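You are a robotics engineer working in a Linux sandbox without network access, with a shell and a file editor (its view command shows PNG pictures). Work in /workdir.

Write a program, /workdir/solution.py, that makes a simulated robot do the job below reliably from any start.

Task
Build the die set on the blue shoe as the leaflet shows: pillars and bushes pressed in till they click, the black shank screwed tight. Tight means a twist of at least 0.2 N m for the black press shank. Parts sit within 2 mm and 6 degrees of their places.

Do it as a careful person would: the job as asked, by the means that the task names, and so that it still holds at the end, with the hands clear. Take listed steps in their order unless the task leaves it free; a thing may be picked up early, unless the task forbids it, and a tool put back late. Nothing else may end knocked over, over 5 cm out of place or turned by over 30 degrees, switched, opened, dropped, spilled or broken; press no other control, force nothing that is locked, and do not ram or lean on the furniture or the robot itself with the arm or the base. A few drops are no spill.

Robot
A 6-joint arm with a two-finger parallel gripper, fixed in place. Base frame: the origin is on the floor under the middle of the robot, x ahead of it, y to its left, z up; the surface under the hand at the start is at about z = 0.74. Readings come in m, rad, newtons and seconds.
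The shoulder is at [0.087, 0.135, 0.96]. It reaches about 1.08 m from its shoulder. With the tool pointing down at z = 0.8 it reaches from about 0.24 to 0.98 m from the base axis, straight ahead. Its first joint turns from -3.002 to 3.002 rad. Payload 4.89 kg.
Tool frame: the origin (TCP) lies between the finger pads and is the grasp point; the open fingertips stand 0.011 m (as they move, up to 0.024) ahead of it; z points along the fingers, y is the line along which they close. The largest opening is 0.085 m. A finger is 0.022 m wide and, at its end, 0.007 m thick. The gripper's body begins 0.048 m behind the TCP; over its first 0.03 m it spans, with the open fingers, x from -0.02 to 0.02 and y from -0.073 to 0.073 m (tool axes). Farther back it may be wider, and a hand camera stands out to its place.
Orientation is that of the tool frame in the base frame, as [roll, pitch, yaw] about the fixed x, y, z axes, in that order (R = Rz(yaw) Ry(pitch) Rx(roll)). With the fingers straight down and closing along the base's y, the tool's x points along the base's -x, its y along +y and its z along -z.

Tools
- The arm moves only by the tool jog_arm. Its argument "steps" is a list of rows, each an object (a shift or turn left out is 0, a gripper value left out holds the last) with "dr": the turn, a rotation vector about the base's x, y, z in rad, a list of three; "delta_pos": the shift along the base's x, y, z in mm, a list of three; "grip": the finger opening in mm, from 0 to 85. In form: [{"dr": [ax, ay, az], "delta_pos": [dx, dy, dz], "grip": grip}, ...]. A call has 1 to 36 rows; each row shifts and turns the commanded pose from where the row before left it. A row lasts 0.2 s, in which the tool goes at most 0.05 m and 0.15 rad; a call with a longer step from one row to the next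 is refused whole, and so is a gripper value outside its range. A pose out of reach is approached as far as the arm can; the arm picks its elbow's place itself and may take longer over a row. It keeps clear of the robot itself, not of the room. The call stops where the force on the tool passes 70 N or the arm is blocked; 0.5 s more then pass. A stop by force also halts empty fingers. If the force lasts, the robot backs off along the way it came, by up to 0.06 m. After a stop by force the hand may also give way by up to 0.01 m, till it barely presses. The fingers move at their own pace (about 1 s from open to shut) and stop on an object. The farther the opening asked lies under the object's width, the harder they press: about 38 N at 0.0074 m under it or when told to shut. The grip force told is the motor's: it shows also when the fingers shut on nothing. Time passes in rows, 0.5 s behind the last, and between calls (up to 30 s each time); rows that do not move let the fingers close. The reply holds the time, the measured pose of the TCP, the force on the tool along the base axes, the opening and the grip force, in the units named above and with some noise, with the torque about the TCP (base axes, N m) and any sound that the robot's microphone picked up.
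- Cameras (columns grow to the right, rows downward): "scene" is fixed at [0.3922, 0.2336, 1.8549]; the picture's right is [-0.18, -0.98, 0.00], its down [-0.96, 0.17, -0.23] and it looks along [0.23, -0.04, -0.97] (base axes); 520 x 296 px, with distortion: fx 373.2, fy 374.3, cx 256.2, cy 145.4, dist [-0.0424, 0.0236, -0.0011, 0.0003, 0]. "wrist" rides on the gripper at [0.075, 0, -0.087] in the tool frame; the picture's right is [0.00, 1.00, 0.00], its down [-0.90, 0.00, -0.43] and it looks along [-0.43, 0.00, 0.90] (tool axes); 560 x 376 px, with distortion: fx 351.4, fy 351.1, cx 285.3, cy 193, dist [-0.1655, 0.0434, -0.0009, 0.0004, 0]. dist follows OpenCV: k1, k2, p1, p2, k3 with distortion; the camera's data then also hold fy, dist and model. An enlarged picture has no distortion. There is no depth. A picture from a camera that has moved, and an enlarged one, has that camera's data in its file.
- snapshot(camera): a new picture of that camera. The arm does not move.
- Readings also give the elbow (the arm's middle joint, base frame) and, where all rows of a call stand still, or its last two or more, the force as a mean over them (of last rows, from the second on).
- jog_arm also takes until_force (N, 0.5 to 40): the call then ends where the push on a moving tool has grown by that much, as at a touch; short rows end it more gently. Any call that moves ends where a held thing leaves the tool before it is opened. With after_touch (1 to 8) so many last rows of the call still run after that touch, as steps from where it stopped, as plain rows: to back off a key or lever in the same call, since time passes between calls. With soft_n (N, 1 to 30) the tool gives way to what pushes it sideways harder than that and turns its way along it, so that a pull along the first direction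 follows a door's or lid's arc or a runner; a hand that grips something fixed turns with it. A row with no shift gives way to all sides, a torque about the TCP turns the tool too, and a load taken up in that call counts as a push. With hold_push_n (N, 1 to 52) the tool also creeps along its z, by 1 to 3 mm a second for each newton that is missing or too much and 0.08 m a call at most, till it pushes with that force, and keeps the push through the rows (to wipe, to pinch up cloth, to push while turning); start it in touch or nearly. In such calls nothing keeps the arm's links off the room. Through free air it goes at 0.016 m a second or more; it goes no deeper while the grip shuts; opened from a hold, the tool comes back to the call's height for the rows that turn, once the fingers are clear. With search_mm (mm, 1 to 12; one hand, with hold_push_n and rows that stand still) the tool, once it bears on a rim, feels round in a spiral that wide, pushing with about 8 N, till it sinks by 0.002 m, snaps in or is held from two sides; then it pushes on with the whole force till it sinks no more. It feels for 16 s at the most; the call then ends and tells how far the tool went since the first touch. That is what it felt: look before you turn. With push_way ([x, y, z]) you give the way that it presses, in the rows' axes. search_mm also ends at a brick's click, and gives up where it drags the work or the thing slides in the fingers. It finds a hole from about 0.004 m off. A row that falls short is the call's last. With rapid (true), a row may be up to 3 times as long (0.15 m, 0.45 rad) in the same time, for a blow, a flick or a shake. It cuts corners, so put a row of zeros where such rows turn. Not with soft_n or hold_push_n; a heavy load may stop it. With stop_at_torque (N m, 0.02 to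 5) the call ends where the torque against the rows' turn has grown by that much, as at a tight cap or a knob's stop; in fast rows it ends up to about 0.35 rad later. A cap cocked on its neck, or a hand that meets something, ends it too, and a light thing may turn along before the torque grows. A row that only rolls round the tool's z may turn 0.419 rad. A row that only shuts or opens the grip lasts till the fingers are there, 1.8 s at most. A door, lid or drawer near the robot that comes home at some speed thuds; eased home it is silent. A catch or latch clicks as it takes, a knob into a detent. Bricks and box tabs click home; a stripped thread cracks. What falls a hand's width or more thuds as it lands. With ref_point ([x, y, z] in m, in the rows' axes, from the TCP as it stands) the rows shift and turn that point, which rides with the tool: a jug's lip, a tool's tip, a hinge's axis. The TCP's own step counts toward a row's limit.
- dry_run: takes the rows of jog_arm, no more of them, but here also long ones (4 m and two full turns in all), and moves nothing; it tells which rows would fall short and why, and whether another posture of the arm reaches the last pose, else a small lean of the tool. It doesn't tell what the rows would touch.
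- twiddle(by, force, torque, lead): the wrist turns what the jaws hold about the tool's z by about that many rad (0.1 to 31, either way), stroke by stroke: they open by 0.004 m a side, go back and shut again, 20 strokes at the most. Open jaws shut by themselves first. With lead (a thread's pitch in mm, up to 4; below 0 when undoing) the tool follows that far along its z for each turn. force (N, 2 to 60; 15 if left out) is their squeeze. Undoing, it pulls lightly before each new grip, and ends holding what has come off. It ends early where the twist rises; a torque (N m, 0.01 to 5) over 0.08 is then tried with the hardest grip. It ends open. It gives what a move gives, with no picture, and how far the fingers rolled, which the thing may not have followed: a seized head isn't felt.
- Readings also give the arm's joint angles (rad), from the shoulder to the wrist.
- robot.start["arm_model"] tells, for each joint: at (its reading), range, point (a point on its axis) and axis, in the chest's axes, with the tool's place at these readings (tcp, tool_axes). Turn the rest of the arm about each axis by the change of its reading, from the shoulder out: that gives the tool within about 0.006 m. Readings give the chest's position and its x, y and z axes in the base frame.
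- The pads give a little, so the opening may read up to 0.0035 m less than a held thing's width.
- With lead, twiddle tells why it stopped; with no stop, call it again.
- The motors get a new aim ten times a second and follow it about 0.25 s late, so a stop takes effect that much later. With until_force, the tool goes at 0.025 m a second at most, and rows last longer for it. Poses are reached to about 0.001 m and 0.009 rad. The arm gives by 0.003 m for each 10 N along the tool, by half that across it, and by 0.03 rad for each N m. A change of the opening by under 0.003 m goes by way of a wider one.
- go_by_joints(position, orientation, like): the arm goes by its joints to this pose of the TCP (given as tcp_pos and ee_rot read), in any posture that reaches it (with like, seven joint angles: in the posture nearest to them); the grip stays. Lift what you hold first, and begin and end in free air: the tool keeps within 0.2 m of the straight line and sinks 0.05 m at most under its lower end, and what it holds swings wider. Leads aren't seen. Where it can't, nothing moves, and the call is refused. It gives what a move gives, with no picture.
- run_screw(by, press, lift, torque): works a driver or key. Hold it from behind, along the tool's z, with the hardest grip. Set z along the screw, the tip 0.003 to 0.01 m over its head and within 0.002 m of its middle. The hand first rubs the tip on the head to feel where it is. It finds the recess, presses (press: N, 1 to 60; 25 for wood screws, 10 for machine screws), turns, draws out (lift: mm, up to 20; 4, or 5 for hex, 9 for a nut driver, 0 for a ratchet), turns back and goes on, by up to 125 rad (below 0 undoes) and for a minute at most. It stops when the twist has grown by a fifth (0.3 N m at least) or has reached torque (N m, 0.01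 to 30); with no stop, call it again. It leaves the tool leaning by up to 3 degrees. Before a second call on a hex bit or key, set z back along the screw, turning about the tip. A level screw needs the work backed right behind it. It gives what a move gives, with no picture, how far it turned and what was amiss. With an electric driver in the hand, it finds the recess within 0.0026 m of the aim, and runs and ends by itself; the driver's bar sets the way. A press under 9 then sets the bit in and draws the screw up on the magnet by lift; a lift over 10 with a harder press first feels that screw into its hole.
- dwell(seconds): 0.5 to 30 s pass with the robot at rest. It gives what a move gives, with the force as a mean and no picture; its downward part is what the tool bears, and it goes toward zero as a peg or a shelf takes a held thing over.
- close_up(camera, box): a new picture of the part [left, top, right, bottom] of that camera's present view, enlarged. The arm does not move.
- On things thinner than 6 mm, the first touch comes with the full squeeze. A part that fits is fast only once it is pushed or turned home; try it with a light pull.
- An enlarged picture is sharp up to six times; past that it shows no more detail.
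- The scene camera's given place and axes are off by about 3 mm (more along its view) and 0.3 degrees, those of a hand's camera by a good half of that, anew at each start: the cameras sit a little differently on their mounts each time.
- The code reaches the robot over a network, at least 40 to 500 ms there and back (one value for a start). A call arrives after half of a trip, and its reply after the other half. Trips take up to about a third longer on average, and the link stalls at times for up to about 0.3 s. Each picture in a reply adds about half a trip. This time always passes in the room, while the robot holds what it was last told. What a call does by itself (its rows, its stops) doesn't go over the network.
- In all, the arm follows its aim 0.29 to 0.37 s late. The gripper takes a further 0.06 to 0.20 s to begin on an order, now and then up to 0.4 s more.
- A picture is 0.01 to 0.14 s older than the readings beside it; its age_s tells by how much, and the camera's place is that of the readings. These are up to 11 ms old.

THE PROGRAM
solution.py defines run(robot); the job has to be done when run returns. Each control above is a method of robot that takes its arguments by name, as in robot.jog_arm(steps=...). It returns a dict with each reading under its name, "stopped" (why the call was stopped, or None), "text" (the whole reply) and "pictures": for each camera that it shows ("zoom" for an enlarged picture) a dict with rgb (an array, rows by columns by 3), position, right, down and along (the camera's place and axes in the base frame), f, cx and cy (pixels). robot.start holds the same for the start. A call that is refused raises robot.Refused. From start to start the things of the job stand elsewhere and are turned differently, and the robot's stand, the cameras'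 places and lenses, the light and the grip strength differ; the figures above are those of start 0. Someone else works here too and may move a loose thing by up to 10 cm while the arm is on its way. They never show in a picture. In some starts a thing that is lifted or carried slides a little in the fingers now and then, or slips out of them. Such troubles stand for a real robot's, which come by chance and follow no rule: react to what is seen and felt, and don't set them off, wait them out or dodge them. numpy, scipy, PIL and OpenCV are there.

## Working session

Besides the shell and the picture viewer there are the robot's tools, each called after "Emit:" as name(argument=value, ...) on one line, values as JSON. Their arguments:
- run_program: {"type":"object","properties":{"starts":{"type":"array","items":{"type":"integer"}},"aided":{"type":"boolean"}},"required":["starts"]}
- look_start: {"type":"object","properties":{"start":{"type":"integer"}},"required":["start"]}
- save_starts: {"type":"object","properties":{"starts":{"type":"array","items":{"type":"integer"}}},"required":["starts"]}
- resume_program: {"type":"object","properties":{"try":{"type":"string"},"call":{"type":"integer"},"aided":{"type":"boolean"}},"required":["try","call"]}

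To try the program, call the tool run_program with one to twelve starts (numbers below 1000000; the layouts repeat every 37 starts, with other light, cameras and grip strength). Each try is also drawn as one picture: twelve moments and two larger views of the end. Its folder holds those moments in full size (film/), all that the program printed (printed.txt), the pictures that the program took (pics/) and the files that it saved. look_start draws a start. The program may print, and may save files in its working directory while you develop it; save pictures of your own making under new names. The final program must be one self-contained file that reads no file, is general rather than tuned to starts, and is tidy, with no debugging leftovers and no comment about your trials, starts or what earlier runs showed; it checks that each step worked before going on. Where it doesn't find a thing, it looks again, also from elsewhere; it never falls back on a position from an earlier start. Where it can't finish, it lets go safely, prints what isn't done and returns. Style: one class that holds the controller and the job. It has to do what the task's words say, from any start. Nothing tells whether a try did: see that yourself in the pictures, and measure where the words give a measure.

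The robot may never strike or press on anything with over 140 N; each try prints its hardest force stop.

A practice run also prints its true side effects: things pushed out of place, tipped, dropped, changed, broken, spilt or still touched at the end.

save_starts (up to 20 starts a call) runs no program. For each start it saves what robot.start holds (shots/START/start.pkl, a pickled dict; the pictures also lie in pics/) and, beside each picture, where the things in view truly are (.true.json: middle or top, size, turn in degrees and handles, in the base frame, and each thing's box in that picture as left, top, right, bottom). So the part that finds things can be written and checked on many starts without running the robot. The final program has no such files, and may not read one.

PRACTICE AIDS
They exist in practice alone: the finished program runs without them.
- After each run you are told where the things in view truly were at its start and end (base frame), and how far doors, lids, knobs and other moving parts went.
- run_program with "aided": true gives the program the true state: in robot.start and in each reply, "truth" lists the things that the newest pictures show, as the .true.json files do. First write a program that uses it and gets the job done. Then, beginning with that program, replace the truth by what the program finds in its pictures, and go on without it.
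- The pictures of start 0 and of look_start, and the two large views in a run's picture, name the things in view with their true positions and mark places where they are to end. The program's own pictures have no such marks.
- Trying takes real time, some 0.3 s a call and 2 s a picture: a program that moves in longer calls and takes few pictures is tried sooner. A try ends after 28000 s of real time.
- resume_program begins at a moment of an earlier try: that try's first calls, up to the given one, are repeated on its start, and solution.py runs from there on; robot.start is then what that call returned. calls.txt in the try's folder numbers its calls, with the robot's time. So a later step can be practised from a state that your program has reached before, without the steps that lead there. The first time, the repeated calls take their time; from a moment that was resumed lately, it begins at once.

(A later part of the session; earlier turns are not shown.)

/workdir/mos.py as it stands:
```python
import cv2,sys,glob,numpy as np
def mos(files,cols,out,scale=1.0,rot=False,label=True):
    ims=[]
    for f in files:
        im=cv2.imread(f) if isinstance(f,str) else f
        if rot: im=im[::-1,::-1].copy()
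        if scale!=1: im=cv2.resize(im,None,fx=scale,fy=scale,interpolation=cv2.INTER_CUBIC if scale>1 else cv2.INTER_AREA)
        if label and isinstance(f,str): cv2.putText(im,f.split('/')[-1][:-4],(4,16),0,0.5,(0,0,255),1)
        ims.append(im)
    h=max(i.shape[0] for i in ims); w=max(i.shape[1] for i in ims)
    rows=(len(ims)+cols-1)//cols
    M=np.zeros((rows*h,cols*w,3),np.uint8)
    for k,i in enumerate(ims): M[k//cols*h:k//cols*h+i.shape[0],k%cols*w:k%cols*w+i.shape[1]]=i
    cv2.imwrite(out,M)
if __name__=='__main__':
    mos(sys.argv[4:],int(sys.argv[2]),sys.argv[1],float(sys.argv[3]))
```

```bash
cd /workdir && ./lg 009_start0 220
```

```text
  53.0 c5   found shoe [591.1 166.7 740. ] 0.00 0.56 
  81.9 c9 calibrated [ 4.   0.4  0.  -0.6  1.1  1.6  3.1 -3.8 -0.9 -0.8] 0.78 [595.1 167.1 740. ] 76.04 6 d001 d002 d003 d004 d005 d006
  81.9 c20   found die [755.4 197.4 740. ] 0.00 0.75 
  81.9 c20   found top [ 562.1 -197.7  740. ] 0.00 0.74 
  81.9 c20   found stripper [483.8 394.2 740. ] 0.00 0.73 
  81.9 c20   found block [806.7 391.5 740. ] 0.00 0.72 
  81.9 c20   other block [717.  -45.6 740. ] 0.00 0.70 
  81.9 c20   found rack [717.1 -60.6 740. ] 0.00 0.55 
  81.9 c20   other die [484.2 393.6 740. ] 0.00 0.42 
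  81.9 c21   other die [484.2 393.6 740. ] 0.00 0.42 
  81.9 c23   found pillar [791.8 425.8 750. ] 0.00 0.77 
  81.9 c23   found punch [471.6  41.4 740. ] 0.00 0.72 
  81.9 c23   found shank [764.8  87.4 740. ] 0.00 0.67 
  81.9 c23   found pillar [773.3 468.  750. ] 0.00 0.66 
  81.9 c23   found spring [443.9 497.2 740. ] 0.00 0.65 
  81.9 c23   found dowel [827.9 343.  750. ] 0.00 0.65 
  81.9 c23   found punch [ 851.4 -153.8  740. ] 0.00 0.64 
  81.9 c23   found dowel [810.1 383.2 750. ] 0.00 0.64 
  81.9 c23   found insert [ 675.1 -210.1  740. ] 0.00 0.62 
  81.9 c23   found insert [824.7 -78.5 740. ] 0.00 0.61 
  81.9 c23   found bush [ 829.9 -296.1  740. ] 0.00 0.61 
  81.9 c23   found bush [575.   23.4 740. ] 0.00 0.60 
  81.9 c23   found spring [571.6 561.6 740. ] 0.00 0.55 
  81.9 c23   other insert [ 620.5 -713.6  740. ] 0.00 0.49 
  81.9 c23   other insert [ 712.8 -584.7  740. ] 0.00 0.46 
  81.9 c23   other insert [ 620.2 -585.4  740. ] 0.00 0.43 
  81.9 c23   other pillar [1022.   297.1  740. ] 0.00 0.41 
  81.9 c23   other punch [907.3  65.8 740. ] 0.00 0.36 
  81.9 c23   other dowel [908.5  32.2 740. ] 0.00 0.36 
  81.9 c23   other pillar [1004.2  294.6  740. ] 0.00 0.35 
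  81.9 c23   other insert [ 620.5 -713.6  740. ] 0.00 0.49 
  81.9 c23   other insert [ 712.8 -584.7  740. ] 0.00 0.46 
  81.9 c23   other insert [ 620.2 -585.4  740. ] 0.00 0.43 
  81.9 c23   other pillar [1022.   297.1  740. ] 0.00 0.41 
  81.9 c23   other punch [907.3  65.8 740. ] 0.00 0.36 
  81.9 c23   other dowel [908.5  32.2 740. ] 0.00 0.36 
  81.9 c23   other pillar [1004.2  294.6  740. ] 0.00 0.35 
  81.9 c27 MISSING [] 
  81.9 c28 grasp pillar 0.06 [ 0.  24.2  0. ] 0.03 
 104.8 c28 measure pillar [-0.2 -0.5 -0.   0. ] 0.66 d007
 104.8 c28 grasp pillar 0.04 [ 0.  24.2  0. ] 0.03 
 114.3 c28 gripped [791.3 425.  856.1] [ 0.3  0.1 -0.1] [0.03, -0.07, 0.0] open 16.1 37.30 
 114.3 c28 measure pillar [-0.2  0.3  0.  -0. ] 0.52 d008
 114.3 c28 hold pillar [ 0.6 -0.4  6.2 -0.5] 0.48 d009
 117.1 c28 hold pillar [ 0.3 -0.6 -9.2 -0.6] 0.63 d010
 121.2 c28 measure shoe [0.1 0.  0.  1.3] 0.81 d011
 123.3 c28 hold pillar [-0.1 -0.  -7.4 -0.5] 0.71 d012
 130.6 c28 slot [579.2 103.  744. ] short 0.00 
 130.6 c28 above [579.1 102.3 765.3] [ 0.3  0.4 -1. ] [0.03, -0.03, -0.03] open 16.1 37.90 
 133.2 c28 lowered [578.7 103.5 744.4] [ 0.2  4.6 -1.9] [-0.04, 0.0, 0.01] open 16.1 37.60 heard: snap stopped in row 7: TOUCH 
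 135.8 c28 pushed [578.8 103.5 744.4] [-2.2  3.6 11.8] [-0.01, 0.15, 0.05] open 16.1 37.90 
 135.8 c28 hold pillar [-0.4  0.6 -0.6 -0.3] 0.74 d013
 140.5 c28 released [578.8 103.6 744.4] [ 0.   0.2 -0.1] [-0.02, 0.01, 0.03] open 29.8 0.00 
 143.8 c29 seated pillar [-0.5 -0.1 -0.4  0. ] 0.69 d014
 143.8 c29 grasp pillar 0.00 [ 0.  24.2  0. ] 0.03 
 148.0 c29 measure pillar [-0.1 -0.4  0.  -0. ] 0.70 d015
 148.0 c29 grasp pillar 0.00 [ 0.  24.2  0. ] 0.03 
 157.3 c29 gripped [773.4 467.9 856.1] [ 0.1 -0.   0.2] [0.04, -0.05, 0.02] open 15.9 38.30 
 157.3 c29 measure pillar [ 0.1  0.5  0.  -0. ] 0.61 d016
 157.3 c29 hold pillar [ 0.6 -0.5 13.7 -0.1] 0.57 d017
 160.1 c29 hold pillar [ 0.3  0.1 11.6  0.1] 0.53 d018
 160.1 c29 SLID [ 0.3  0.1 11.6] 
 164.0 c29 measure shoe [-0.1 -0.2  0.  -1.4] 0.76 d019
 166.7 c30 hold pillar [ -0.3  -0.2 -19.2  -0. ] 0.70 d020
 166.7 c30 SLID [ -0.3  -0.2 -19.2] 
 174.0 c30 slot [611.  231.1 744. ] short 0.00 
 174.0 c30 above [611.3 231.6 765. ] [-0.4 -0.2 -1.3] [0.01, 0.03, 0.02] open 15.9 38.20 
 175.6 c30 lowered [611.2 230.7 761.8] [-0.3 -0.1 -0.3] [-0.01, 0.0, 0.04] open 15.9 37.40 stopped in row 4: TOUCH 
 178.2 c30 pushed [611.4 230.9 761.8] [-2.  -0.  11.1] [-0.07, 0.19, -0.01] open 15.9 37.20 
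 183.6 c30 searched [609.8 231.6 743.7] [-0.9  0.7  6.4] [-0.12, 0.08, 0.01] open 15.9 37.90 the tool went since the first touch: [-0.0029, 0.0011, -0.0181] heard: snap stopped in row 8: it sank and bears again, or is he
 183.6 c30 hold pillar [ -0.5   0.2 -19.   -0.2] 0.71 d021
 183.6 c30 SLID [ -0.5   0.2 -19. ] 
 187.7 c30 released [608.1 232.6 743.6] [-0.1  0.1 -0.6] [0.01, -0.01, 0.01] open 29.8 0.10 
 190.9 c30 seated pillar [-1.6  0.1  1.7  0. ] 0.59 d022
 190.9 c30 grasp dowel 0.24 [ 0.  24.1  0. ] 0.02 
 194.8 c30 measure dowel [ 0.   0.3 -0.   0. ] 0.61 d023
 194.8 c31 grasp dowel 0.23 [ 0.  24.1  0. ] 0.02 
 203.8 c31 gripped [828.2 343.  801.2] [ 0.  -0.1  0.1] [0.01, 0.0, 0.0] open 9.8 38.10 
 203.8 c31 measure dowel [ 0.3  0.1 -0.   0. ] 0.60 d024
 203.8 c31 hold dowel [ 0.   0.2 11.4 -0.1] 0.59 d025
 206.6 c31 hold dowel [ -0.2   0.  -13.1  -0.2] 0.65 d026
 215.8 c32 measure shoe [-1.   0.4 -0.  14. ] 0.76 d027
 218.9 c32 hold dowel [ -0.2  -0.  -14.   -0.1] 0.61 d028
 226.2 c32 slot [600.  131.2 750. ] short 0.00 
 226.2 c32 above [599.9 131.5 764.6] [ 0.   0.4 -0.6] [0.02, 0.04, -0.01] open 9.8 37.40 
 227.8 c32 lowered [599.7 131.4 760.4] [ 0.8  0.5 -0.8] [0.0, 0.01, 0.0] open 9.8 37.10 stopped in row 4: TOUCH 
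 230.5 c32 pushed [600.1 131.4 749.6] [-3.2  0.1 10.4] [0.01, 0.16, -0.01] open 9.8 37.50 
 230.5 c32 hold dowel [  0.1  -0.4 -14.8  -0.2] 0.62 d029
 234.3 c32 released [600.  131.4 749.8] [-0.2 -0.1 -0.1] [0.01, -0.03, -0.05] open 24.4 0.00 
 237.4 c32 seated dowel [ 0.1 -0.2  0.5  0. ] 0.73 d030
 237.4 c32 grasp dowel 0.21 [ 0.  24.1  0. ] 0.02 
 241.6 c33 measure dowel [-0.2  0.3 -0.   0. ] 0.64 d031
 241.6 c33 grasp dowel 0.21 [ 0.  24.1  0. ] 0.02 
 250.6 c33 gripped [809.8 383.8 800.4] [0.3 0.1 0.1] [0.0, 0.01, 0.01] open 10.1 38.10 
 250.6 c33 measure dowel [ 0.4  0.   0.  -0. ] 0.63 d032
 250.6 c33 hold dowel [ 0.  -0.1  2.2 -0. ] 0.63 d033
 253.4 c33 hold dowel [-0.1  0.2  0.4 -0.2] 0.62 d034
 263.7 c34 measure shoe [-0.2 -0.5  0.  -4.6] 0.75 d035
 275.0 c34 hold dowel [-0.   0.1  1.4 -0.1] 0.59 d036
 280.0 c34 slot [588.2 203.8 750. ] short 0.00 
 280.0 c34 above [588.5 203.7 764.6] [ 0.6 -0.7  0.2] [-0.02, -0.02, 0.03] open 10.1 37.30 
 281.6 c34 lowered [588.5 203.9 760.3] [ 0.7 -0.4 -1.1] [0.03, 0.03, -0.02] open 10.1 37.80 stopped in row 4: TOUCH 
 284.2 c34 pushed [588.4 203.9 749.8] [-2.9  1.3  8.6] [0.09, 0.13, -0.03] open 10.1 37.40 
 284.2 c34 hold dowel [0. 0. 0. 0.] 0.00 d037
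 284.2 c34 hold dowel [0. 0. 0. 0.] 0.00 d038
 288.6 c34 released [588.3 203.9 749.9] [-0.1  0.1  0.1] [0.01, 0.01, 0.03] open 24.3 0.00 
 291.7 c34 seated dowel [ 0.2 -0.2  0.2  0. ] 0.63 d039
 291.7 c35 grasp die 0.11 [ 0.  20.8  0. ] 0.06 
 297.9 c35 measure die [ 0.5  0.3  0.  -0.8] 0.69 d040
 297.9 c35 grasp die 0.01 [ 0.  20.8  0. ] 0.06 
 307.2 c35 gripped [756.  197.5 763. ] [-0.4  0.1  0.3] [-0.03, -0.1, 0.04] open 49.5 37.40 
 307.2 c35 measure die [ 0.  -0.4  0.  -0.1] 0.67 d041
 307.2 c35 hold die [ 0.2 -0.3  1.6 -0.2] 0.69 d042
 310.0 c35 hold die [-0.   0.1 -0.  -0.2] 0.68 d043
 313.5 c35 measure shoe [-0.4 -0.2 -0.  -4. ] 0.77 d044
 316.8 c36 hold die [ 0.   0.1 -0.5 -0.2] 0.73 d045
 321.7 c36 slot [594.1 167.5 762. ] short 0.00 
 321.7 c36 above [593.8 167.7 796.9] [ 0.3 -0.2 -3.2] [0.0, 0.0, 0.02] open 49.5 38.00 
 325.0 c36 lowered [594.  167.4 761.9] [-0.4  0.1 -2.4] [0.05, 0.0, -0.01] open 49.5 37.70 stopped in row 10: TOUCH 
 327.6 c36 pushed [594.  167.4 761.9] [-3.2 -0.5  8.5] [-0.08, 0.21, 0.1] open 49.5 37.50 
 327.6 c36 hold die [-0.2  0.1  7.6 -0.1] 0.75 d046
 331.9 c36 released [594.  167.3 761.9] [-0.2 -0.2 -0.5] [-0.01, 0.03, -0.06] open 64.4 0.00 
 335.0 c36 seated die [ 0.1 -0.5 -0.5  5.6] 0.71 d047
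 335.0 c36 grasp insert 0.00 [ 0.  24.2  0. ] 0.03 
 339.8 c36 measure insert [ 0.2 -0.1  0.  -0. ] 0.74 d048
 339.8 c36 grasp insert 0.00 [ 0.  24.2  0. ] 0.03 
 348.3 c36 gripped [ 675.  -210.2  771.2] [0.1 0.1 0.2] [0.0, 0.02, 0.03] open 16.2 37.60 
 348.3 c37 measure insert [ 0.2  0.4  0.  -0. ] 0.60 d049
 348.3 c37 hold insert [ 0.3 -0.4  1.5 -0.2] 0.60 d050
 351.1 c37 hold insert [-0.1  0.1 -2.6 -0.2] 0.66 d051
 355.5 c38 measure shoe [ 0.3 -0.6 -0.  -5.3] 0.71 d052
 359.6 c38 hold insert [-0.   0.1 -1.1 -0.2] 0.67 d053
 363.3 c38 slot [591.1 153.2 762. ] short 8.13 
 363.3 c38 above [591.1 153.1 778.7] [ 0.6  0.8 -0.2] [0.01, 0.04, -0.01] open 16.2 37.80 
 365.2 c38 lowered [590.9 153.3 768.9] [0.4 0.  0. ] [-0.01, 0.02, 0.01] open 16.2 37.80 stopped in row 3: TOUCH 
 367.9 c38 pushed [590.9 153.2 768.8] [-3.4 -0.6 13. ] [0.04, 0.12, -0.04] open 16.2 37.60 
 367.9 c38 hold insert [ 0.3 -0.3  7.9 -0.2] 0.67 d054
 371.1 c38 released [591.  153.4 768.5] [0.4 0.2 1.9] [-0.03, 0.0, -0.01] open 29.5 0.00 
 382.2 c38 touch [590.7 153.2 799.6] [-4.4 -0.9 17.2] [0.08, 0.11, 0.02] open 0.0 28.00 
 382.2 c38 pressed -0.32 False 
 385.6 c38 seated insert [-0.5 -0.   0.9  0. ] 0.72 d055
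 385.6 c38 grasp insert 0.00 [ 0.  24.2  0. ] 0.03 
 389.6 c39 measure insert [ 0.2  0.2  0.  -0. ] 0.75 d056
 389.6 c39 grasp insert 0.00 [ 0.  24.2  0. ] 0.03 
 399.4 c39 gripped [825.  -78.2 771.8] [-0.1 -0.2 -0. ] [0.02, 0.0, -0.02] open 16.0 37.60 
 399.4 c39 measure insert [ 0.3  0.1  0.  -0. ] 0.61 d057
 399.4 c39 hold insert [ 0.3 -0.5  8.1 -0.1] 0.67 d058
 402.1 c39 hold insert [-0.   0.  -2.1 -0.1] 0.71 d059
 406.1 c40 measure shoe [-0.3  0.1  0.   0.4] 0.72 d060
 410.6 c40 hold insert [ 0.1 -0.  -0.6 -0.1] 0.71 d061
 417.9 c40 slot [597.6 180.5 762. ] short 7.54 
 417.9 c40 above [597.9 179.9 779.1] [-0.3  0.   0.4] [0.02, -0.02, 0.02] open 16.0 38.30 
 419.5 c40 lowered [597.6 181.  774.3] [-0.1 -0.3  0.8] [0.04, 0.04, 0.0] open 16.0 37.50 stopped in row 4: TOUCH 
 422.1 c40 pushed [597.3 181.  768.5] [-3.3 -0.8 11.7] [0.1, 0.25, 0.0] open 16.0 38.40 
 422.1 c40 hold insert [ 0.3 -0.3  4.  -0.1] 0.68 d062
 425.8 c40 released [597.3 181.  768.5] [-0.   0.   0.2] [0.03, 0.01, 0.04] open 29.8 0.20 
 437.9 c40 touch [597.3 179.8 799.7] [-4.7 -0.8 16.5] [0.01, 0.13, 0.02] open 0.0 28.10 
 437.9 c40 pressed -0.22 False 
 441.2 c40 seated insert [-0.7 -0.   0.8 -0. ] 0.71 d063
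 441.2 c41 grasp stripper 0.04 [ 0.  20.8  0. ] 0.06 
 444.6 c41 measure stripper [ 0.  -0.  -0.   0.4] 0.69 d064
 444.6 c41 grasp stripper 0.01 [ 0.  20.8  0. ] 0.06 
 453.6 c41 gripped [483.8 393.8 763.3] [-0.3 -0.1  0.2] [-0.08, 0.1, 0.0] open 49.4 37.80 
 453.6 c41 measure stripper [ 0.5 -0.5  0.   1.1] 0.66 d065
 453.6 c41 hold stripper [-0.2  0.2 -8.8 -0.2] 0.66 d066
 456.4 c41 hold stripper [-0.4  0.5 -2.2 -0.2] 0.67 d067
 460.5 c41 measure shoe [-0.9  0.3 -0.   3. ] 0.72 d068
 463.9 c41 hold stripper [ 0.1 -0.1  0.8 -0.2] 0.68 d069
 469.9 c41 slot [593.5 167.2 776. ] short 0.00 
 469.9 c41 above [593.2 167.2 796.9] [ 0.3 -0.8 -3.7] [0.01, 0.01, -0.03] open 49.4 37.70 
 472.7 c41 lowered [593.9 167.9 776. ] [-0.2 -0.5 -3.3] [0.0, -0.03, 0.03] open 49.4 37.80 stopped in row 7: TOUCH 
 475.3 c41 pushed [593.9 168.  776. ] [-2.  -0.9  8.5] [0.1, 0.13, 0.03] open 49.4 37.50 
 475.3 c42 hold stripper [ 0.1 -0.2  5.2 -0.2] 0.73 d070
 479.2 c42 released [593.9 168.  776. ] [-0.  -0.3 -0.4] [-0.02, 0.01, 0.03] open 64.5 0.10 
 482.3 c42 seated stripper [0.4 0.3 0.  1.2] 0.76 d071
 482.3 c42 grasp spring 0.00 [ 0.  23.2  0. ] 0.05 
 486.9 c42 measure spring [-0.1 -0.5 -0.   0. ] 0.53 d072
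 486.9 c42 grasp spring 0.00 [ 0.  23.2  0. ] 0.05 
 499.9 c42 gripped [443.6 496.6 790.7] [0.1 0.1 0. ] [-0.01, 0.02, 0.0] open 31.9 37.80 
 499.9 c43 measure spring [ 0.2  1.4 -0.   0. ] 0.40 d073
 499.9 c43 hold spring [-1.2  2.6  7.5  0.2] 0.49 d074
 502.7 c43 hold spring [-0.7  0.7 -9.5  0.1] 0.54 d075
 502.7 c43 SLID [-0.7  0.7 -9.5] 
 508.1 c44 measure shoe [ 0.1  0.4 -0.  -0.6] 0.72 d076
 510.9 c44 hold spring [ 0.1 -0.1 -2.4  0.1] 0.55 d077
 518.2 c44 slot [578.3 102.9 762. ] short 0.00 
 518.2 c44 above [578.4 103.4 859.1] [ 0.5  0.6 -0.9] [0.01, 0.01, 0.01] open 31.9 38.30 
 524.5 c44 lowered [578.9 104.4 761.4] [0.8 4.4 0.9] [0.04, 0.03, 0.02] open 31.9 37.90 stopped in row 25: TOUCH 
 527.1 c44 pushed [579.  104.3 761.3] [-1.6  4.  11.7] [0.06, 0.22, 0.02] open 31.9 37.70 
 527.1 c44 hold spring [ 1.1 -1.3  8.1  0.1] 0.64 d078
 527.1 c44 SLID [ 1.1 -1.3  8.1] 
 531.4 c44 released [578.6 103.2 762.6] [ 0.1 -0.1 -0.1] [0.04, 0.0, 0.0] open 45.7 0.10 
 534.4 c44 seated spring [0.6 0.  0.1 0. ] 0.59 d079
 534.4 c45 grasp spring 0.06 [  1.4  23.2 100. ] 0.05 
 539.3 c45 measure spring [ 0.4 -0.3  0.  -0. ] 0.48 d080
 539.3 c45 grasp spring 0.06 [  1.4  23.2 100. ] 0.05 
 550.0 c45 gripped [571.4 560.3 791.5] [ 0.3 -0.2 -0.1] [-0.01, -0.03, 0.03] open 31.7 38.00 
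 550.0 c45 measure spring [ 0.1  0.7  0.  -0. ] 0.37 d081
 550.0 c45 hold spring [ 0.8 -0.6 21.6  0.2] 0.36 d082
 552.7 c46 hold spring [ -0.4   0.1 -14.2   0.1] 0.35 d083
 557.8 c46 measure shoe [ 0.5 -0.2  0.  -1.9] 0.65 d084
 562.5 c47 hold spring [-0.  -0.1 -7.   0.1] 0.35 d085
 567.3 c47 slot [608.6 231.4 762. ] short 0.00 
 567.3 c47 above [608.9 231.5 859.3] [ 0.   0.2 -0.8] [0.0, -0.03, 0.0] open 31.7 38.00 
 568.9 c47 lowered [608.8 230.9 857.1] [ 0.6 -0.3 -0.6] [0.0, 0.0, 0.02] open 31.1 37.90 stopped in row 3: TOUCH 
 571.5 c47 pushed [609.6 230.6 856.2] [-0.5 -1.1 11.7] [0.02, -0.01, 0.01] open 30.6 38.00 
 584.1 c47 searched [609.4 232.4 770.4] [ 0.4 -0.3  2.5] [0.01, 0.0, 0.02] open 30.6 38.00 the tool went since the first touch: [-0.001, 0.0012, -0.086] 
 584.1 c47 hold spring [ -0.4  -0.4 -30.8   0.1] 0.56 d086
 584.1 c47 SLID [ -0.4  -0.4 -30.8] 
 588.5 c47 SETBACK the spring stopped 9 mm above its seat 
 592.3 c48 measure shoe [ 0.5  0.1  0.  -1.9] 0.64 d087
 597.0 c48 hold spring [ -1.2   0.8 -28.1   0.1] 0.50 d088
 597.0 c48 SLID [ -1.2   0.8 -28.1] 
 604.3 c48 slot [608.6 231.4 762. ] short 0.00 
 604.3 c48 above [608.  231.7 859.1] [-0.4 -0.2 -0.4] [0.02, -0.02, 0.0] open 30.6 37.80 
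 606.0 c48 lowered [609.  231.5 855.5] [ 0.2 -0.3  0.1] [0.03, 0.0, 0.0] open 30.6 37.60 stopped in row 4: TOUCH 
 608.6 c48 pushed [609.1 231.8 855.5] [-0.4 -0.8 11.6] [-0.02, -0.01, -0.05] open 30.6 37.30 
 620.8 c48 searched [609.9 233.9 769.3] [ 0.4 -0.3  2.6] [0.0, 0.03, -0.02] open 30.6 37.50 the tool went since the first touch: [0.0001, 0.0009, -0.0856] 
 620.8 c48 hold spring [  0.1  -0.4 -45.2   0. ] 0.51 d089
 620.8 c48 SLID [  0.1  -0.4 -45.2] 
 625.2 c48 SETBACK the spring stopped 8 mm above its seat 
 629.0 c49 measure shoe [ 0.5 -0.1  0.  -1.8] 0.64 d090
 633.9 c49 hold spring [-0.1  0.2  1.3  0.1] 0.52 d091
 639.9 c49 slot [608.6 231.4 762. ] short 0.00 
 639.9 c49 above [608.8 231.3 859. ] [ 0.2  0.4 -0.8] [0.01, 0.02, 0.0] open 30.6 37.90 
 641.5 c49 lowered [609.3 231.2 855.5] [ 0.7  0.4 -0.4] [0.03, -0.02, 0.01] open 30.6 37.50 stopped in row 3: TOUCH 
 644.1 c49 pushed [609.5 231.2 855.4] [-1.6  0.3 11.5] [0.11, 0.05, 0.01] open 30.6 37.70 
 656.1 c49 searched [609.9 232.9 769.3] [ 0.2 -0.1  3.3] [0.26, 0.16, 0.01] open 30.6 37.60 the tool went since the first touch: [-0.001, 0.0021, -0.0859] 
 656.1 c49 hold spring [  0.1  -0.4 -55.9  -0. ] 0.51 d092
 656.1 c49 SLID [  0.1  -0.4 -55.9] 
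 660.5 c49 SETBACK the spring stopped 8 mm above its seat 
 664.6 c50 measure shoe [ 0.4 -0.3  0.  -1.9] 0.65 d093
 669.6 c50 hold spring [-0.1  0.2 -0.3 -0. ] 0.55 d094
 674.5 c50 slot [608.6 231.4 762. ] short 0.00 
 674.5 c50 above [608.5 231.5 859.5] [ 0.4 -0.2 -1.5] [0.03, 0.01, -0.03] open 30.6 37.80 
 676.1 c50 lowered [608.7 232.  855.3] [-0.2 -0.4  0.7] [0.01, -0.02, 0.01] open 30.6 37.60 stopped in row 3: TOUCH 
 678.7 c50 pushed [608.8 232.3 855.3] [-1.4 -0.8 11. ] [-0.01, 0.01, 0.02] open 30.6 37.60 
 688.7 c50 searched [609.8 234.9 769.3] [ 0.1 -0.6  1. ] [-0.02, -0.02, 0.0] open 30.6 37.60 the tool went since the first touch: [0.0006, -0.0006, -0.0861] 
 688.7 c50 hold spring [ -0.    0.1 -12.   -0. ] 0.53 d095
 693.1 c50 SETBACK the spring stopped 7 mm above its seat 
 697.5 c51 measure shoe [ 0.6 -0.   0.  -2. ] 0.64 d096
 702.5 c52 hold spring [ -0.    0.  -12.1  -0. ] 0.56 d097
 708.6 c52 slot [608.6 231.4 762. ] short 0.00 
 708.6 c52 above [608.3 231.4 859.5] [-0.8  0.8 -1.4] [0.0, 0.01, 0.02] open 30.6 37.60 
 710.1 c52 lowered [608.9 230.9 855.4] [-0.3  0.1  0.1] [0.07, -0.03, 0.0] open 30.6 37.40 stopped in row 3: TOUCH 
 712.7 c52 pushed [609.2 231.  855.4] [-2.  -0.9 11.1] [-0.01, 0.11, 0.02] open 30.6 38.10 
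 722.8 c52 searched [610.1 234.3 769.4] [-0.  -0.4  1.4] [0.05, 0.19, -0.02] open 30.6 37.80 the tool went since the first touch: [-0.0004, 0.0006, -0.0859] 
 722.8 c52 hold spring [  0.   -0.1 -22.3  -0.1] 0.52 d098
 727.2 c52 SETBACK the spring stopped 7 mm above its seat 
 731.5 c53 measure shoe [ 0.6 -0.3  0.  -1.3] 0.65 d099
 736.6 c53 hold spring [-1.8  2.3  9.7 -0.1] 0.57 d100
 736.6 c53 SLID [-1.8  2.3  9.7] 
 741.5 c53 slot [608.6 231.4 762. ] short 0.00 
 741.5 c53 above [608.5 231.1 859. ] [-0.1  0.6 -0.8] [-0.02, 0.03, 0.02] open 30.6 38.40 
 743.2 c53 lowered [608.6 230.8 852.5] [-0.1  0.4  1.2] [0.05, 0.03, -0.03] open 30.6 37.40 stopped in row 4: TOUCH 
 745.8 c53 pushed [608.8 230.9 852.5] [-1.3 -1.1 11. ] [-0.03, 0.0, 0.02] open 30.6 37.60 
 756.2 c53 searched [609.5 235.1 766.7] [0.1 0.1 0.6] [-0.01, -0.01, -0.01] open 30.6 37.40 the tool went since the first touch: [0.001, 0.0024, -0.0859] 
 756.2 c53 hold spring [  1.6  -2.  -34.   -0.1] 0.52 d101
 756.2 c53 SLID [  1.6  -2.  -34. ] 
 760.7 c53 SETBACK the spring stopped 7 mm above its seat 
 764.7 c54 measure shoe [ 0.5 -0.1  0.  -1.6] 0.65 d102
 770.0 c55 hold spring [ 0.1 -0.3 -0.2 -0.1] 0.55 d103
 773.6 c55 slot [608.6 231.4 762. ] short 0.00 
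 773.6 c55 above [608.5 231.3 858.6] [ 0.4 -0.3 -1. ] [0.0, -0.02, 0.0] open 30.6 38.20 
 775.2 c55 lowered [608.6 231.5 855.1] [-0.3  0.   1.3] [0.02, -0.02, 0.0] open 30.6 37.80 stopped in row 3: TOUCH 
 777.8 c55 pushed [608.8 231.7 855. ] [-2.  -0.9 11.3] [-0.06, 0.12, 0.0] open 30.6 37.90 
 787.8 c55 searched [610.2 234.5 768.7] [-0.5 -0.3  0.6] [0.07, 0.23, 0.02] open 30.6 38.00 the tool went since the first touch: [-0.0005, -0.0002, -0.0859] 
 787.8 c55 hold spring [ 0.1 -0.4 -9.2 -0.1] 0.53 d104
 792.2 c55 SETBACK the spring stopped 7 mm above its seat 
 796.2 c56 measure shoe [ 0.6 -0.1  0.  -1.4] 0.66 d105
 801.6 c56 hold spring [-1.6  1.8 19.8 -0. ] 0.58 d106
 801.6 c56 SLID [-1.6  1.8 19.8] 
 809.0 c56 slot [608.6 231.4 762. ] short 0.00 
 809.0 c56 above [609.2 231.5 858.8] [-0.2  0.1 -1.3] [-0.01, 0.01, 0.01] open 30.6 37.60 
 810.7 c56 lowered [609.3 231.5 852.6] [ 0.3  0.6 -0.1] [0.03, 0.0, 0.01] open 30.6 37.30 stopped in row 4: TOUCH 
 813.3 c56 pushed [609.5 231.5 852.6] [-2.4 -0.9 11.5] [0.0, 0.12, 0.0] open 30.6 37.50 
 823.1 c56 searched [610.6 235.1 766.7] [-0.  -0.4  1.1] [0.01, 0.04, -0.01] open 30.6 38.00 the tool went since the first touch: [-0.0007, 0.0015, -0.086] 
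 823.1 c56 hold spring [  1.7  -2.1 -30.7  -0.1] 0.53 d107
 823.1 c56 SLID [  1.7  -2.1 -30.7] 
 827.5 c56 SETBACK the spring stopped 7 mm above its seat 
 830.5 c56 hold spring [-0.   0.1  1.2 -0.1] 0.56 d108
 836.0 c56 set down [631.9 340.  740. ] [-0.3 -0.6 -0.3] [0.03, -0.05, -0.02] open 30.6 37.70 stopped in row 6: TOUCH 
 837.6 c56 released [631.9 340.  740. ] [ 0.2 -0.   0.2] [-0.04, 0.04, 0.0] open 46.0 0.00 
```

View /workdir/runs/009_start0/film.png

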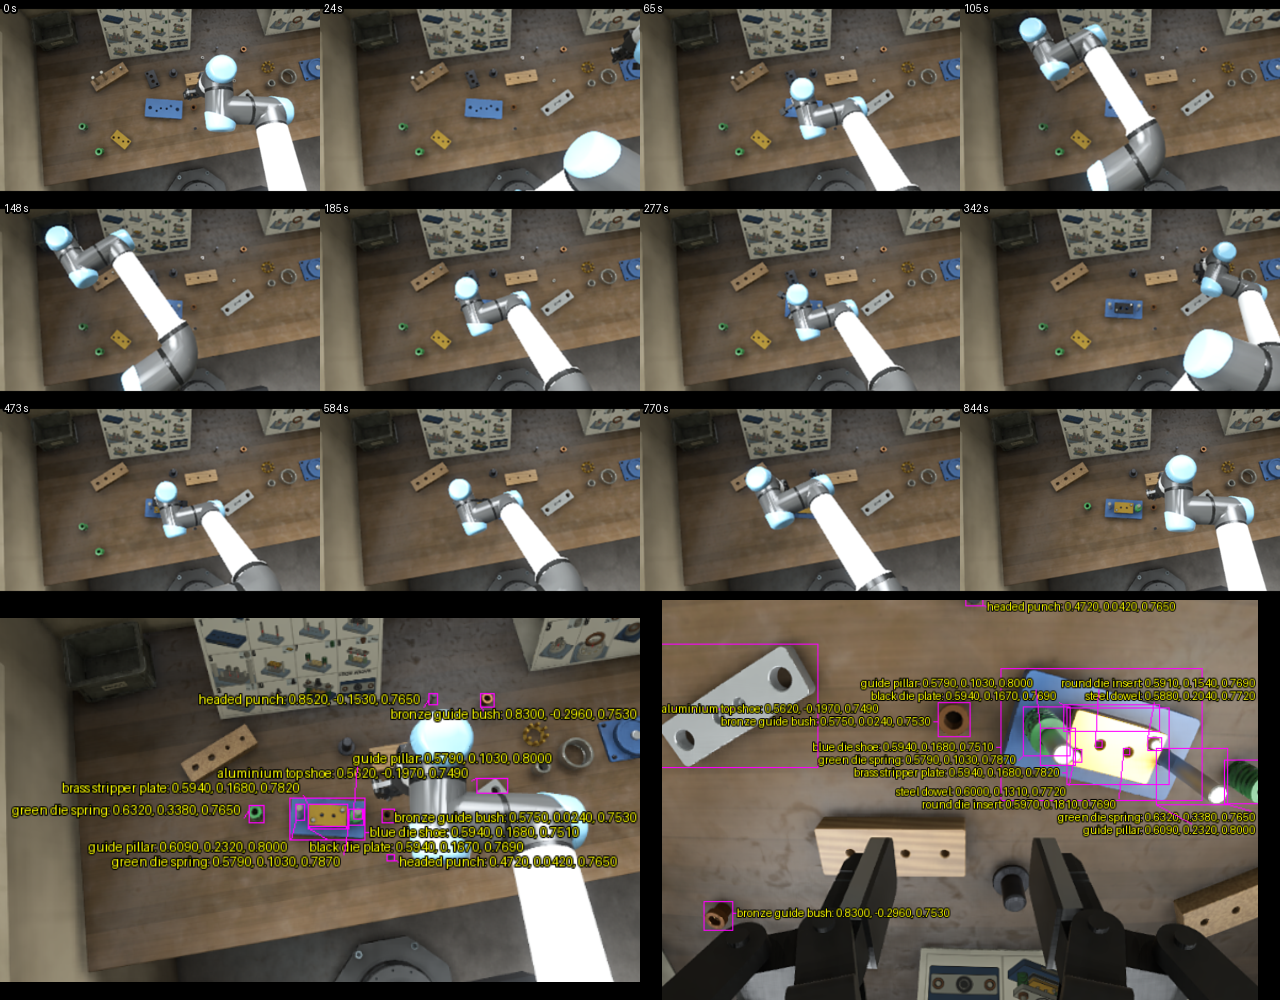

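```bash
cd /workdir && ./lg 009_start5 200 | grep -v other | head -150
```

```text
  45.3 c5   found shoe [647.6 -69.  740. ] 0.00 0.71 
  71.3 c9 calibrated [-0.6  3.3  0.  -0.3  2.   0.3  0.9  2.8  0.5  0.5] 0.77 [647.  -65.7 740. ] 22.77 6 d001 d002 d003 d004 d005 d006
  71.3 c20   found block [ 766.2 -295.5  740. ] 0.00 0.77 
  71.3 c20   found stripper [648.5 292.5 740. ] 0.00 0.72 
  71.3 c20   found die [856.9 -48.6 740. ] 0.00 0.69 
  71.3 c20   found rack [871.1 142.9 740. ] 0.00 0.65 
  71.3 c20   found top [ 674.6 -275.2  740. ] 0.00 0.63 
  71.3 c23   found punch [ 493.1 -223.2  740. ] 0.00 0.72 
  71.3 c23   found punch [ 678.3 -404.5  740. ] 0.00 0.71 
  71.3 c23   found pillar [855.3 209.3 750. ] 0.00 0.68 
  71.3 c23   found spring [736.1 191.1 740. ] 0.00 0.67 
  71.3 c23   found dowel [886.6  77.1 750. ] 0.00 0.66 
  71.3 c23   found pillar [865.9 164.4 750. ] 0.00 0.65 
  71.3 c23   found insert [ 792. -171.  740.] 0.00 0.64 
  71.3 c23   found dowel [876.2 119.6 750. ] 0.00 0.63 
  71.3 c23   found spring [857.9 285.2 740. ] 0.00 0.61 
  71.3 c23   found bush [ 555.6 -399.4  740. ] 0.00 0.60 
  71.3 c23   found bush [ 906.6 -325.2  740. ] 0.00 0.58 
  71.3 c23   found insert [ 631.  -414.2  740. ] 0.00 0.57 
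  71.3 c30   found shank [ 696.1 -201.2  758. ] 0.00 0.71 
  71.3 c34 MISSING [] 
  71.3 c35 grasp pillar 0.05 [ 0.  24.2  0. ] 0.03 
 100.1 c35 measure pillar [ 0.2  0.5 -0.   0. ] 0.73 d007
 100.1 c35 grasp pillar 0.03 [ 0.  24.2  0. ] 0.03 
 108.2 c35 gripped [855.3 209.9 856. ] [-0.1  0.1  0.1] [-0.01, 0.02, 0.0] open 16.1 30.70 
 108.2 c35 measure pillar [-0.3  0.3 -0.   0. ] 0.69 d008
 108.2 c35 hold pillar [-0.2  0.3 10.7 -0. ] 0.72 d009
 110.4 c35 hold pillar [-0.1  0.  -0.7 -0. ] 0.77 d010
 114.0 c35 measure shoe [ 0.4 -0.2 -0.   1.2] 0.71 d011
 115.7 c35 hold pillar [-0.1  0.  -0.8 -0. ] 0.88 d012
 118.7 c35 slot [586.1 -91.3 744. ] short 0.00 
 118.7 c35 above [586.  -91.4 764.7] [ 0.2  0.5 -1.7] [0.01, 0.02, -0.01] open 16.1 30.90 
 121.2 c35 lowered [586.4 -91.6 744.5] [ 1.3  0.4 -1.9] [0.0, 0.02, -0.01] open 16.1 30.50 heard: snap stopped in row 7: TOUCH 
 123.6 c35 pushed [586.7 -91.6 743.2] [-3.2  1.5 10.7] [0.0, 0.1, -0.03] open 16.1 30.80 
 123.6 c35 hold pillar [ -0.2  -1.3 -10.4   0. ] 0.85 d013
 123.6 c35 SLID [ -0.2  -1.3 -10.4] 
 127.3 c35 released [586.5 -90.5 744.5] [ 0.  -0.2 -0.1] [-0.01, -0.02, 0.04] open 30.1 0.10 
 130.2 c36 seated pillar [-0.   0.4  0.2  0. ] 0.79 d014
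 130.2 c36 grasp pillar 0.01 [ 0.  24.2  0. ] 0.03 
 133.7 c36 measure pillar [ 0.3  0.7 -0.   0. ] 0.79 d015
 133.7 c36 grasp pillar 0.00 [ 0.  24.2  0. ] 0.03 
 141.9 c36 gripped [866.2 164.9 855.4] [-0.1  0.   0.1] [-0.03, 0.0, -0.01] open 15.8 30.50 
 141.9 c36 measure pillar [-0.2  0.4  0.  -0. ] 0.76 d016
 141.9 c36 hold pillar [ 0.   0.2 12.8 -0. ] 0.77 d017
 144.1 c36 hold pillar [-0.1 -0.  -5.3 -0. ] 0.83 d018
 147.1 c36 measure shoe [ 0.  -0.1 -0.   0.2] 0.69 d019
 148.8 c36 hold pillar [-0.2  0.  -5.3 -0. ] 0.87 d020
 155.0 c37 slot [707.8 -40.2 744. ] short 0.00 
 155.0 c37 above [708.3 -40.2 764.9] [ 0.1  0.7 -2.5] [0.0, 0.0, 0.0] open 15.8 30.80 
 157.4 c37 lowered [708.1 -39.8 744.1] [ 0.8  0.2 -2.5] [-0.04, 0.0, 0.0] open 15.8 30.60 heard: snap stopped in row 7: TOUCH 
 159.9 c37 pushed [708.6 -39.9 743.4] [-3.7  1.2 11.2] [0.02, 0.13, -0.05] open 15.8 31.10 
 159.9 c37 hold pillar [-0.2 -1.  -7.8  0.1] 0.81 d021
 163.3 c37 released [708.3 -40.3 743.4] [-0.2  0.2 -0.1] [0.01, 0.03, 0.01] open 30.1 0.10 
 166.2 c37 seated pillar [ 0.2  0.3 -0.   0. ] 0.80 d022
 166.2 c37 grasp dowel 0.23 [ 0.  24.1  0. ] 0.02 
 169.4 c37 measure dowel [ 0.8  1.  -0.   0. ] 0.67 d023
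 169.4 c38 grasp dowel 0.22 [ 0.  24.1  0. ] 0.02 
 178.1 c38 gripped [877.4 121.  800.8] [ 0.  -0.3  0.4] [-0.01, -0.02, -0.02] open 10.0 30.80 
 178.1 c38 measure dowel [ 0.   0.2 -0.   0. ] 0.57 d024
 178.1 c38 hold dowel [-0.   0.1 -5.4 -0. ] 0.58 d025
 180.4 c38 hold dowel [-0.2  0.2 -1.3  0.2] 0.72 d026
 184.1 c39 measure shoe [0.3 0.2 0.  0.7] 0.75 d027
 195.7 c39 hold dowel [-0.3  0.3 -2.3  0. ] 0.55 d028
 201.8 c39 slot [621.1 -91.8 750. ] short 0.00 
 201.8 c39 above [621.3 -91.8 764.9] [-0.1  0.6 -0.8] [-0.02, -0.01, 0.01] open 10.0 31.10 
 203.9 c39 lowered [621.4 -91.7 750.2] [0.1 0.2 0.6] [-0.04, -0.01, 0.01] open 10.0 30.80 stopped in row 5: TOUCH 
 206.4 c39 pushed [621.9 -91.8 749.7] [-1.7  0.7 12.4] [0.03, 0.04, 0.01] open 10.0 30.70 
 206.4 c39 hold dowel [-0.1  0.  13.7  0.1] 0.55 d029
 209.6 c39 released [621.7 -91.8 749.9] [0.2 0.2 0.2] [-0.02, 0.01, 0.0] open 23.5 0.20 
 212.3 c39 seated dowel [-0.2 -0.2  0.2  0. ] 0.68 d030
 212.3 c39 grasp dowel 0.23 [ 0.  24.1  0. ] 0.02 
 216.1 c40 measure dowel [ 0.4  0.8 -0.   0. ] 0.67 d031
 216.1 c40 grasp dowel 0.21 [ 0.  24.1  0. ] 0.02 
 224.0 c40 gripped [887.3  77.9 800.8] [-0.1 -0.2  0.1] [-0.01, 0.02, 0.01] open 10.1 31.20 
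 224.0 c40 measure dowel [-0.4 -0.   0.  -0. ] 0.64 d032
 224.0 c40 hold dowel [-0.   0.1 11.9 -0.1] 0.59 d033
 226.2 c40 hold dowel [-0.3  0.3 -7.3  0.1] 0.54 d034
 236.9 c41 measure shoe [ 0.2 -0.1  0.   0.4] 0.73 d035
 242.9 c41 hold dowel [-0.6  0.7 -2.7  0.1] 0.73 d036
 249.0 c41 slot [672.9 -39.7 750. ] short 0.00 
 249.0 c41 above [672.8 -40.4 765.4] [-0.8  0.  -0.9] [0.02, 0.02, 0.0] open 10.1 30.90 
 251.0 c41 lowered [673.2 -40.  749.9] [0.9 0.9 1. ] [0.04, -0.04, 0.0] open 10.1 30.90 stopped in row 5: TOUCH 
 253.5 c41 pushed [673.5 -40.1 749.7] [-0.5  0.7 12.4] [0.05, 0.03, -0.01] open 10.1 30.50 
 253.5 c41 hold dowel [-0.3  0.6 23.2  0. ] 0.56 d037
 256.7 c41 released [673.5 -40.2 749.8] [ 0.   0.1 -0.1] [0.0, 0.02, -0.01] open 23.2 0.00 
 259.4 c42 seated dowel [ 0.  -0.3 -0.3  0. ] 0.74 d038
 259.4 c42 grasp die 0.05 [ 0.  20.8  0. ] 0.06 
 263.3 c42 measure die [ 0.4  0.7 -0.   1.2] 0.68 d039
 263.3 c42 grasp die 0.00 [ 0.  20.8  0. ] 0.06 
 274.5 c42 gripped [856.9 -48.  763.1] [-0.2  0.   0.2] [0.06, 0.02, -0.02] open 49.4 31.10 
 274.5 c42 measure die [-0.2  0.3  0.  -1.7] 0.67 d040
 274.5 c42 hold die [ 0.  -0.1 -6.   0. ] 0.66 d041
 276.8 c42 hold die [-0.   0.1 -1.6  0. ] 0.69 d042
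 280.2 c42 measure shoe [-0.1 -0.3 -0.  -1.9] 0.80 d043
 283.2 c43 hold die [-0.   0.  -0.2 -0. ] 0.71 d044
 289.4 c43 slot [647.  -65.7 762. ] short 0.00 
 289.4 c43 above [646.9 -65.4 796.9] [-0.3 -0.2 -3.6] [0.0, -0.01, -0.01] open 49.4 30.80 
 292.8 c43 lowered [646.5 -65.7 761.7] [ 0.2 -0.5 -3.1] [0.01, -0.07, 0.0] open 49.4 30.70 stopped in row 10: TOUCH 
 295.3 c43 pushed [646.6 -65.7 761.6] [-2.8  0.8  8.6] [0.11, 0.17, 0.03] open 49.4 30.50 
 295.3 c43 hold die [-0.1 -0.5 28.  -0. ] 0.74 d045
 298.8 c43 released [646.5 -65.7 761.7] [-0.5 -0.3 -0.4] [0.01, -0.01, 0.02] open 64.8 0.00 
 301.6 c43 seated die [-0.2 -0.4 -0.2 -1.1] 0.72 d046
 301.6 c43 grasp insert 0.03 [ 0.  24.2  0. ] 0.03 
 305.1 c43 measure insert [ 0.5  0.5  0.  -0. ] 0.73 d047
 305.1 c44 grasp insert 0.03 [ 0.  24.2  0. ] 0.03 
 314.6 c44 gripped [ 632.  -413.4  771.9] [-0.2  0.1  0.2] [-0.01, -0.01, 0.0] open 16.1 30.70 
 314.6 c44 measure insert [ 0.2  0.4  0.  -0. ] 0.57 d048
 314.6 c44 hold insert [ 0.3 -0.5 -4.1  0.1] 0.64 d049
 316.8 c44 hold insert [-0.   0.1 -1.4  0.1] 0.68 d050
 320.6 c45 measure shoe [-0.1 -0.3  0.  -3.7] 0.76 d051
 323.7 c45 hold insert [ 0.1 -0.  -0.1  0.1] 0.68 d052
 326.7 c45 slot [634.1 -71.2 762. ] short 7.29 
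 326.7 c45 above [634.4 -71.  778.4] [-0.6  0.4 -0.1] [0.03, 0.02, 0.0] open 16.1 30.80 
 328.1 c45 lowered [634.2 -71.  774. ] [0.  0.1 0.3] [-0.01, 0.0, -0.02] open 16.1 31.10 stopped in row 4: TOUCH 
 330.6 c45 pushed [634.3 -70.9 768.3] [-2.2  1.2 11.8] [0.01, 0.2, 0.01] open 16.1 30.80 
 330.6 c45 hold insert [ 0.3 -0.3  4.1  0.1] 0.66 d053
 333.7 c45 released [634.5 -70.9 768.4] [-0.2  0.1  0.1] [0.01, 0.0, 0.03] open 29.4 0.10 
 347.2 c45 touch [634.1 -71.1 799.8] [-3.6  1.6 16.6] [-0.01, 0.2, -0.03] open 0.0 21.00 
 347.2 c45 pressed -0.12 False 
 350.3 c45 seated insert [ 0.   0.  -1.2  0. ] 0.00 d054
 352.8 c45 seated insert [ 0.   0.  -0.8  0. ] 0.00 d055
 352.8 c45 SETBACK the insert does not sit in its place 
 354.6 c46 grasp insert 0.07 [ 0.  24.2  0. ] 0.03 
 357.1 c46 measure insert [ 0.6  0.5  0.  -0. ] 0.72 d056
 357.1 c46 grasp insert 0.06 [ 0.  24.2  0. ] 0.03 
 363.5 c46 gripped [ 792.6 -170.5  771.9] [-0.4 -0.1  0.1] [0.0, -0.01, -0.03] open 16.0 30.70 
 363.5 c46 measure insert [ 0.3 -0.2  0.  -0. ] 0.61 d057
 363.5 c46 hold insert [ 0.2 -0.4  2.6  0.1] 0.63 d058
 365.9 c46 hold insert [ 0.  -0.  -1.7  0.1] 0.67 d059
 369.9 c47 measure shoe [-0.3 -0.2 -0.  -3.4] 0.77 d060
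 372.9 c47 hold insert [ 0.1 -0.  -1.6  0.1] 0.65 d061
 378.0 c47 slot [634.1 -71.2 762. ] short 7.40 
 378.0 c47 above [634.3 -71.2 778.5] [-0.6  0.5 -1.1] [-0.02, 0.01, -0.02] open 16.0 30.70 
 379.4 c47 lowered [634.4 -71.5 775.7] [-0.1  0.4 -0.1] [0.02, 0.02, 0.01] open 16.0 31.20 stopped in row 3: TOUCH 
 381.8 c47 pushed [634.8 -71.6 774.7] [-2.7  0.7 12.2] [-0.01, 0.06, 0.02] open 16.0 31.10 
 398.9 c47 searched [637.4 -70.9 773.7] [-0.7  0.6  8.1] [0.05, -0.01, 0.03] open 15.4 30.70 the tool went since the first touch: [0.0029, 0.0005, -0.0009] 
 398.9 c47 hold insert [-0.1  1.2 40.1 -0.1] 0.18 d062
 398.9 c47 hold insert [ 0.2 -2.4 -2.4  0.1] 0.67 d063
 398.9 c47 SLID [ 0.2 -2.4 -2.4] 
 400.8 c47 SETBACK the insert stopped 14 mm above its seat 
 404.4 c48 measure shoe [ 0.1  0.   0.  -2.7] 0.74 d064
 407.3 c48 hold insert [-0.1  0.1 -1.8  0.1] 0.66 d065
 413.5 c48 slot [634.1 -71.2 762. ] short 9.82 
 413.5 c48 above [634.4 -70.5 779.4] [-0.3  0.2 -0.1] [-0.02, 0.02, -0.01] open 15.4 30.60 
 414.8 c48 lowered [634.6 -70.9 776. ] [-0.8  0.4 -0.3] [0.01, 0.01, -0.01] open 15.4 30.60 stopped in row 3: TOUCH 
 417.4 c48 pushed [634.8 -70.9 774.4] [-3.2  1.  11.8] [0.03, 0.05, 0.04] open 15.4 30.90 
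 434.4 c48 searched [637.3 -70.5 773.6] [-0.7  0.3  8.1] [0.06, 0.04, -0.01] open 15.4 30.60 the tool went since the first touch: [0.0025, 0.0002, -0.0008] 
 434.4 c48 hold insert [ 0.1  0.9 40.3 -0.1] 0.17 d066
 434.4 c49 hold insert [ 0.2 -2.4 -6.5  0.1] 0.68 d067
 434.4 c49 SLID [ 0.2 -2.4 -6.5] 
```

```bash
cd /workdir && python3 mos.py v/a.png 3 0.8 runs/009_start0/{d017,d018,d020,d021,d073,d074,d081,d082,d086}.jpg
```

```text
(no output)
```

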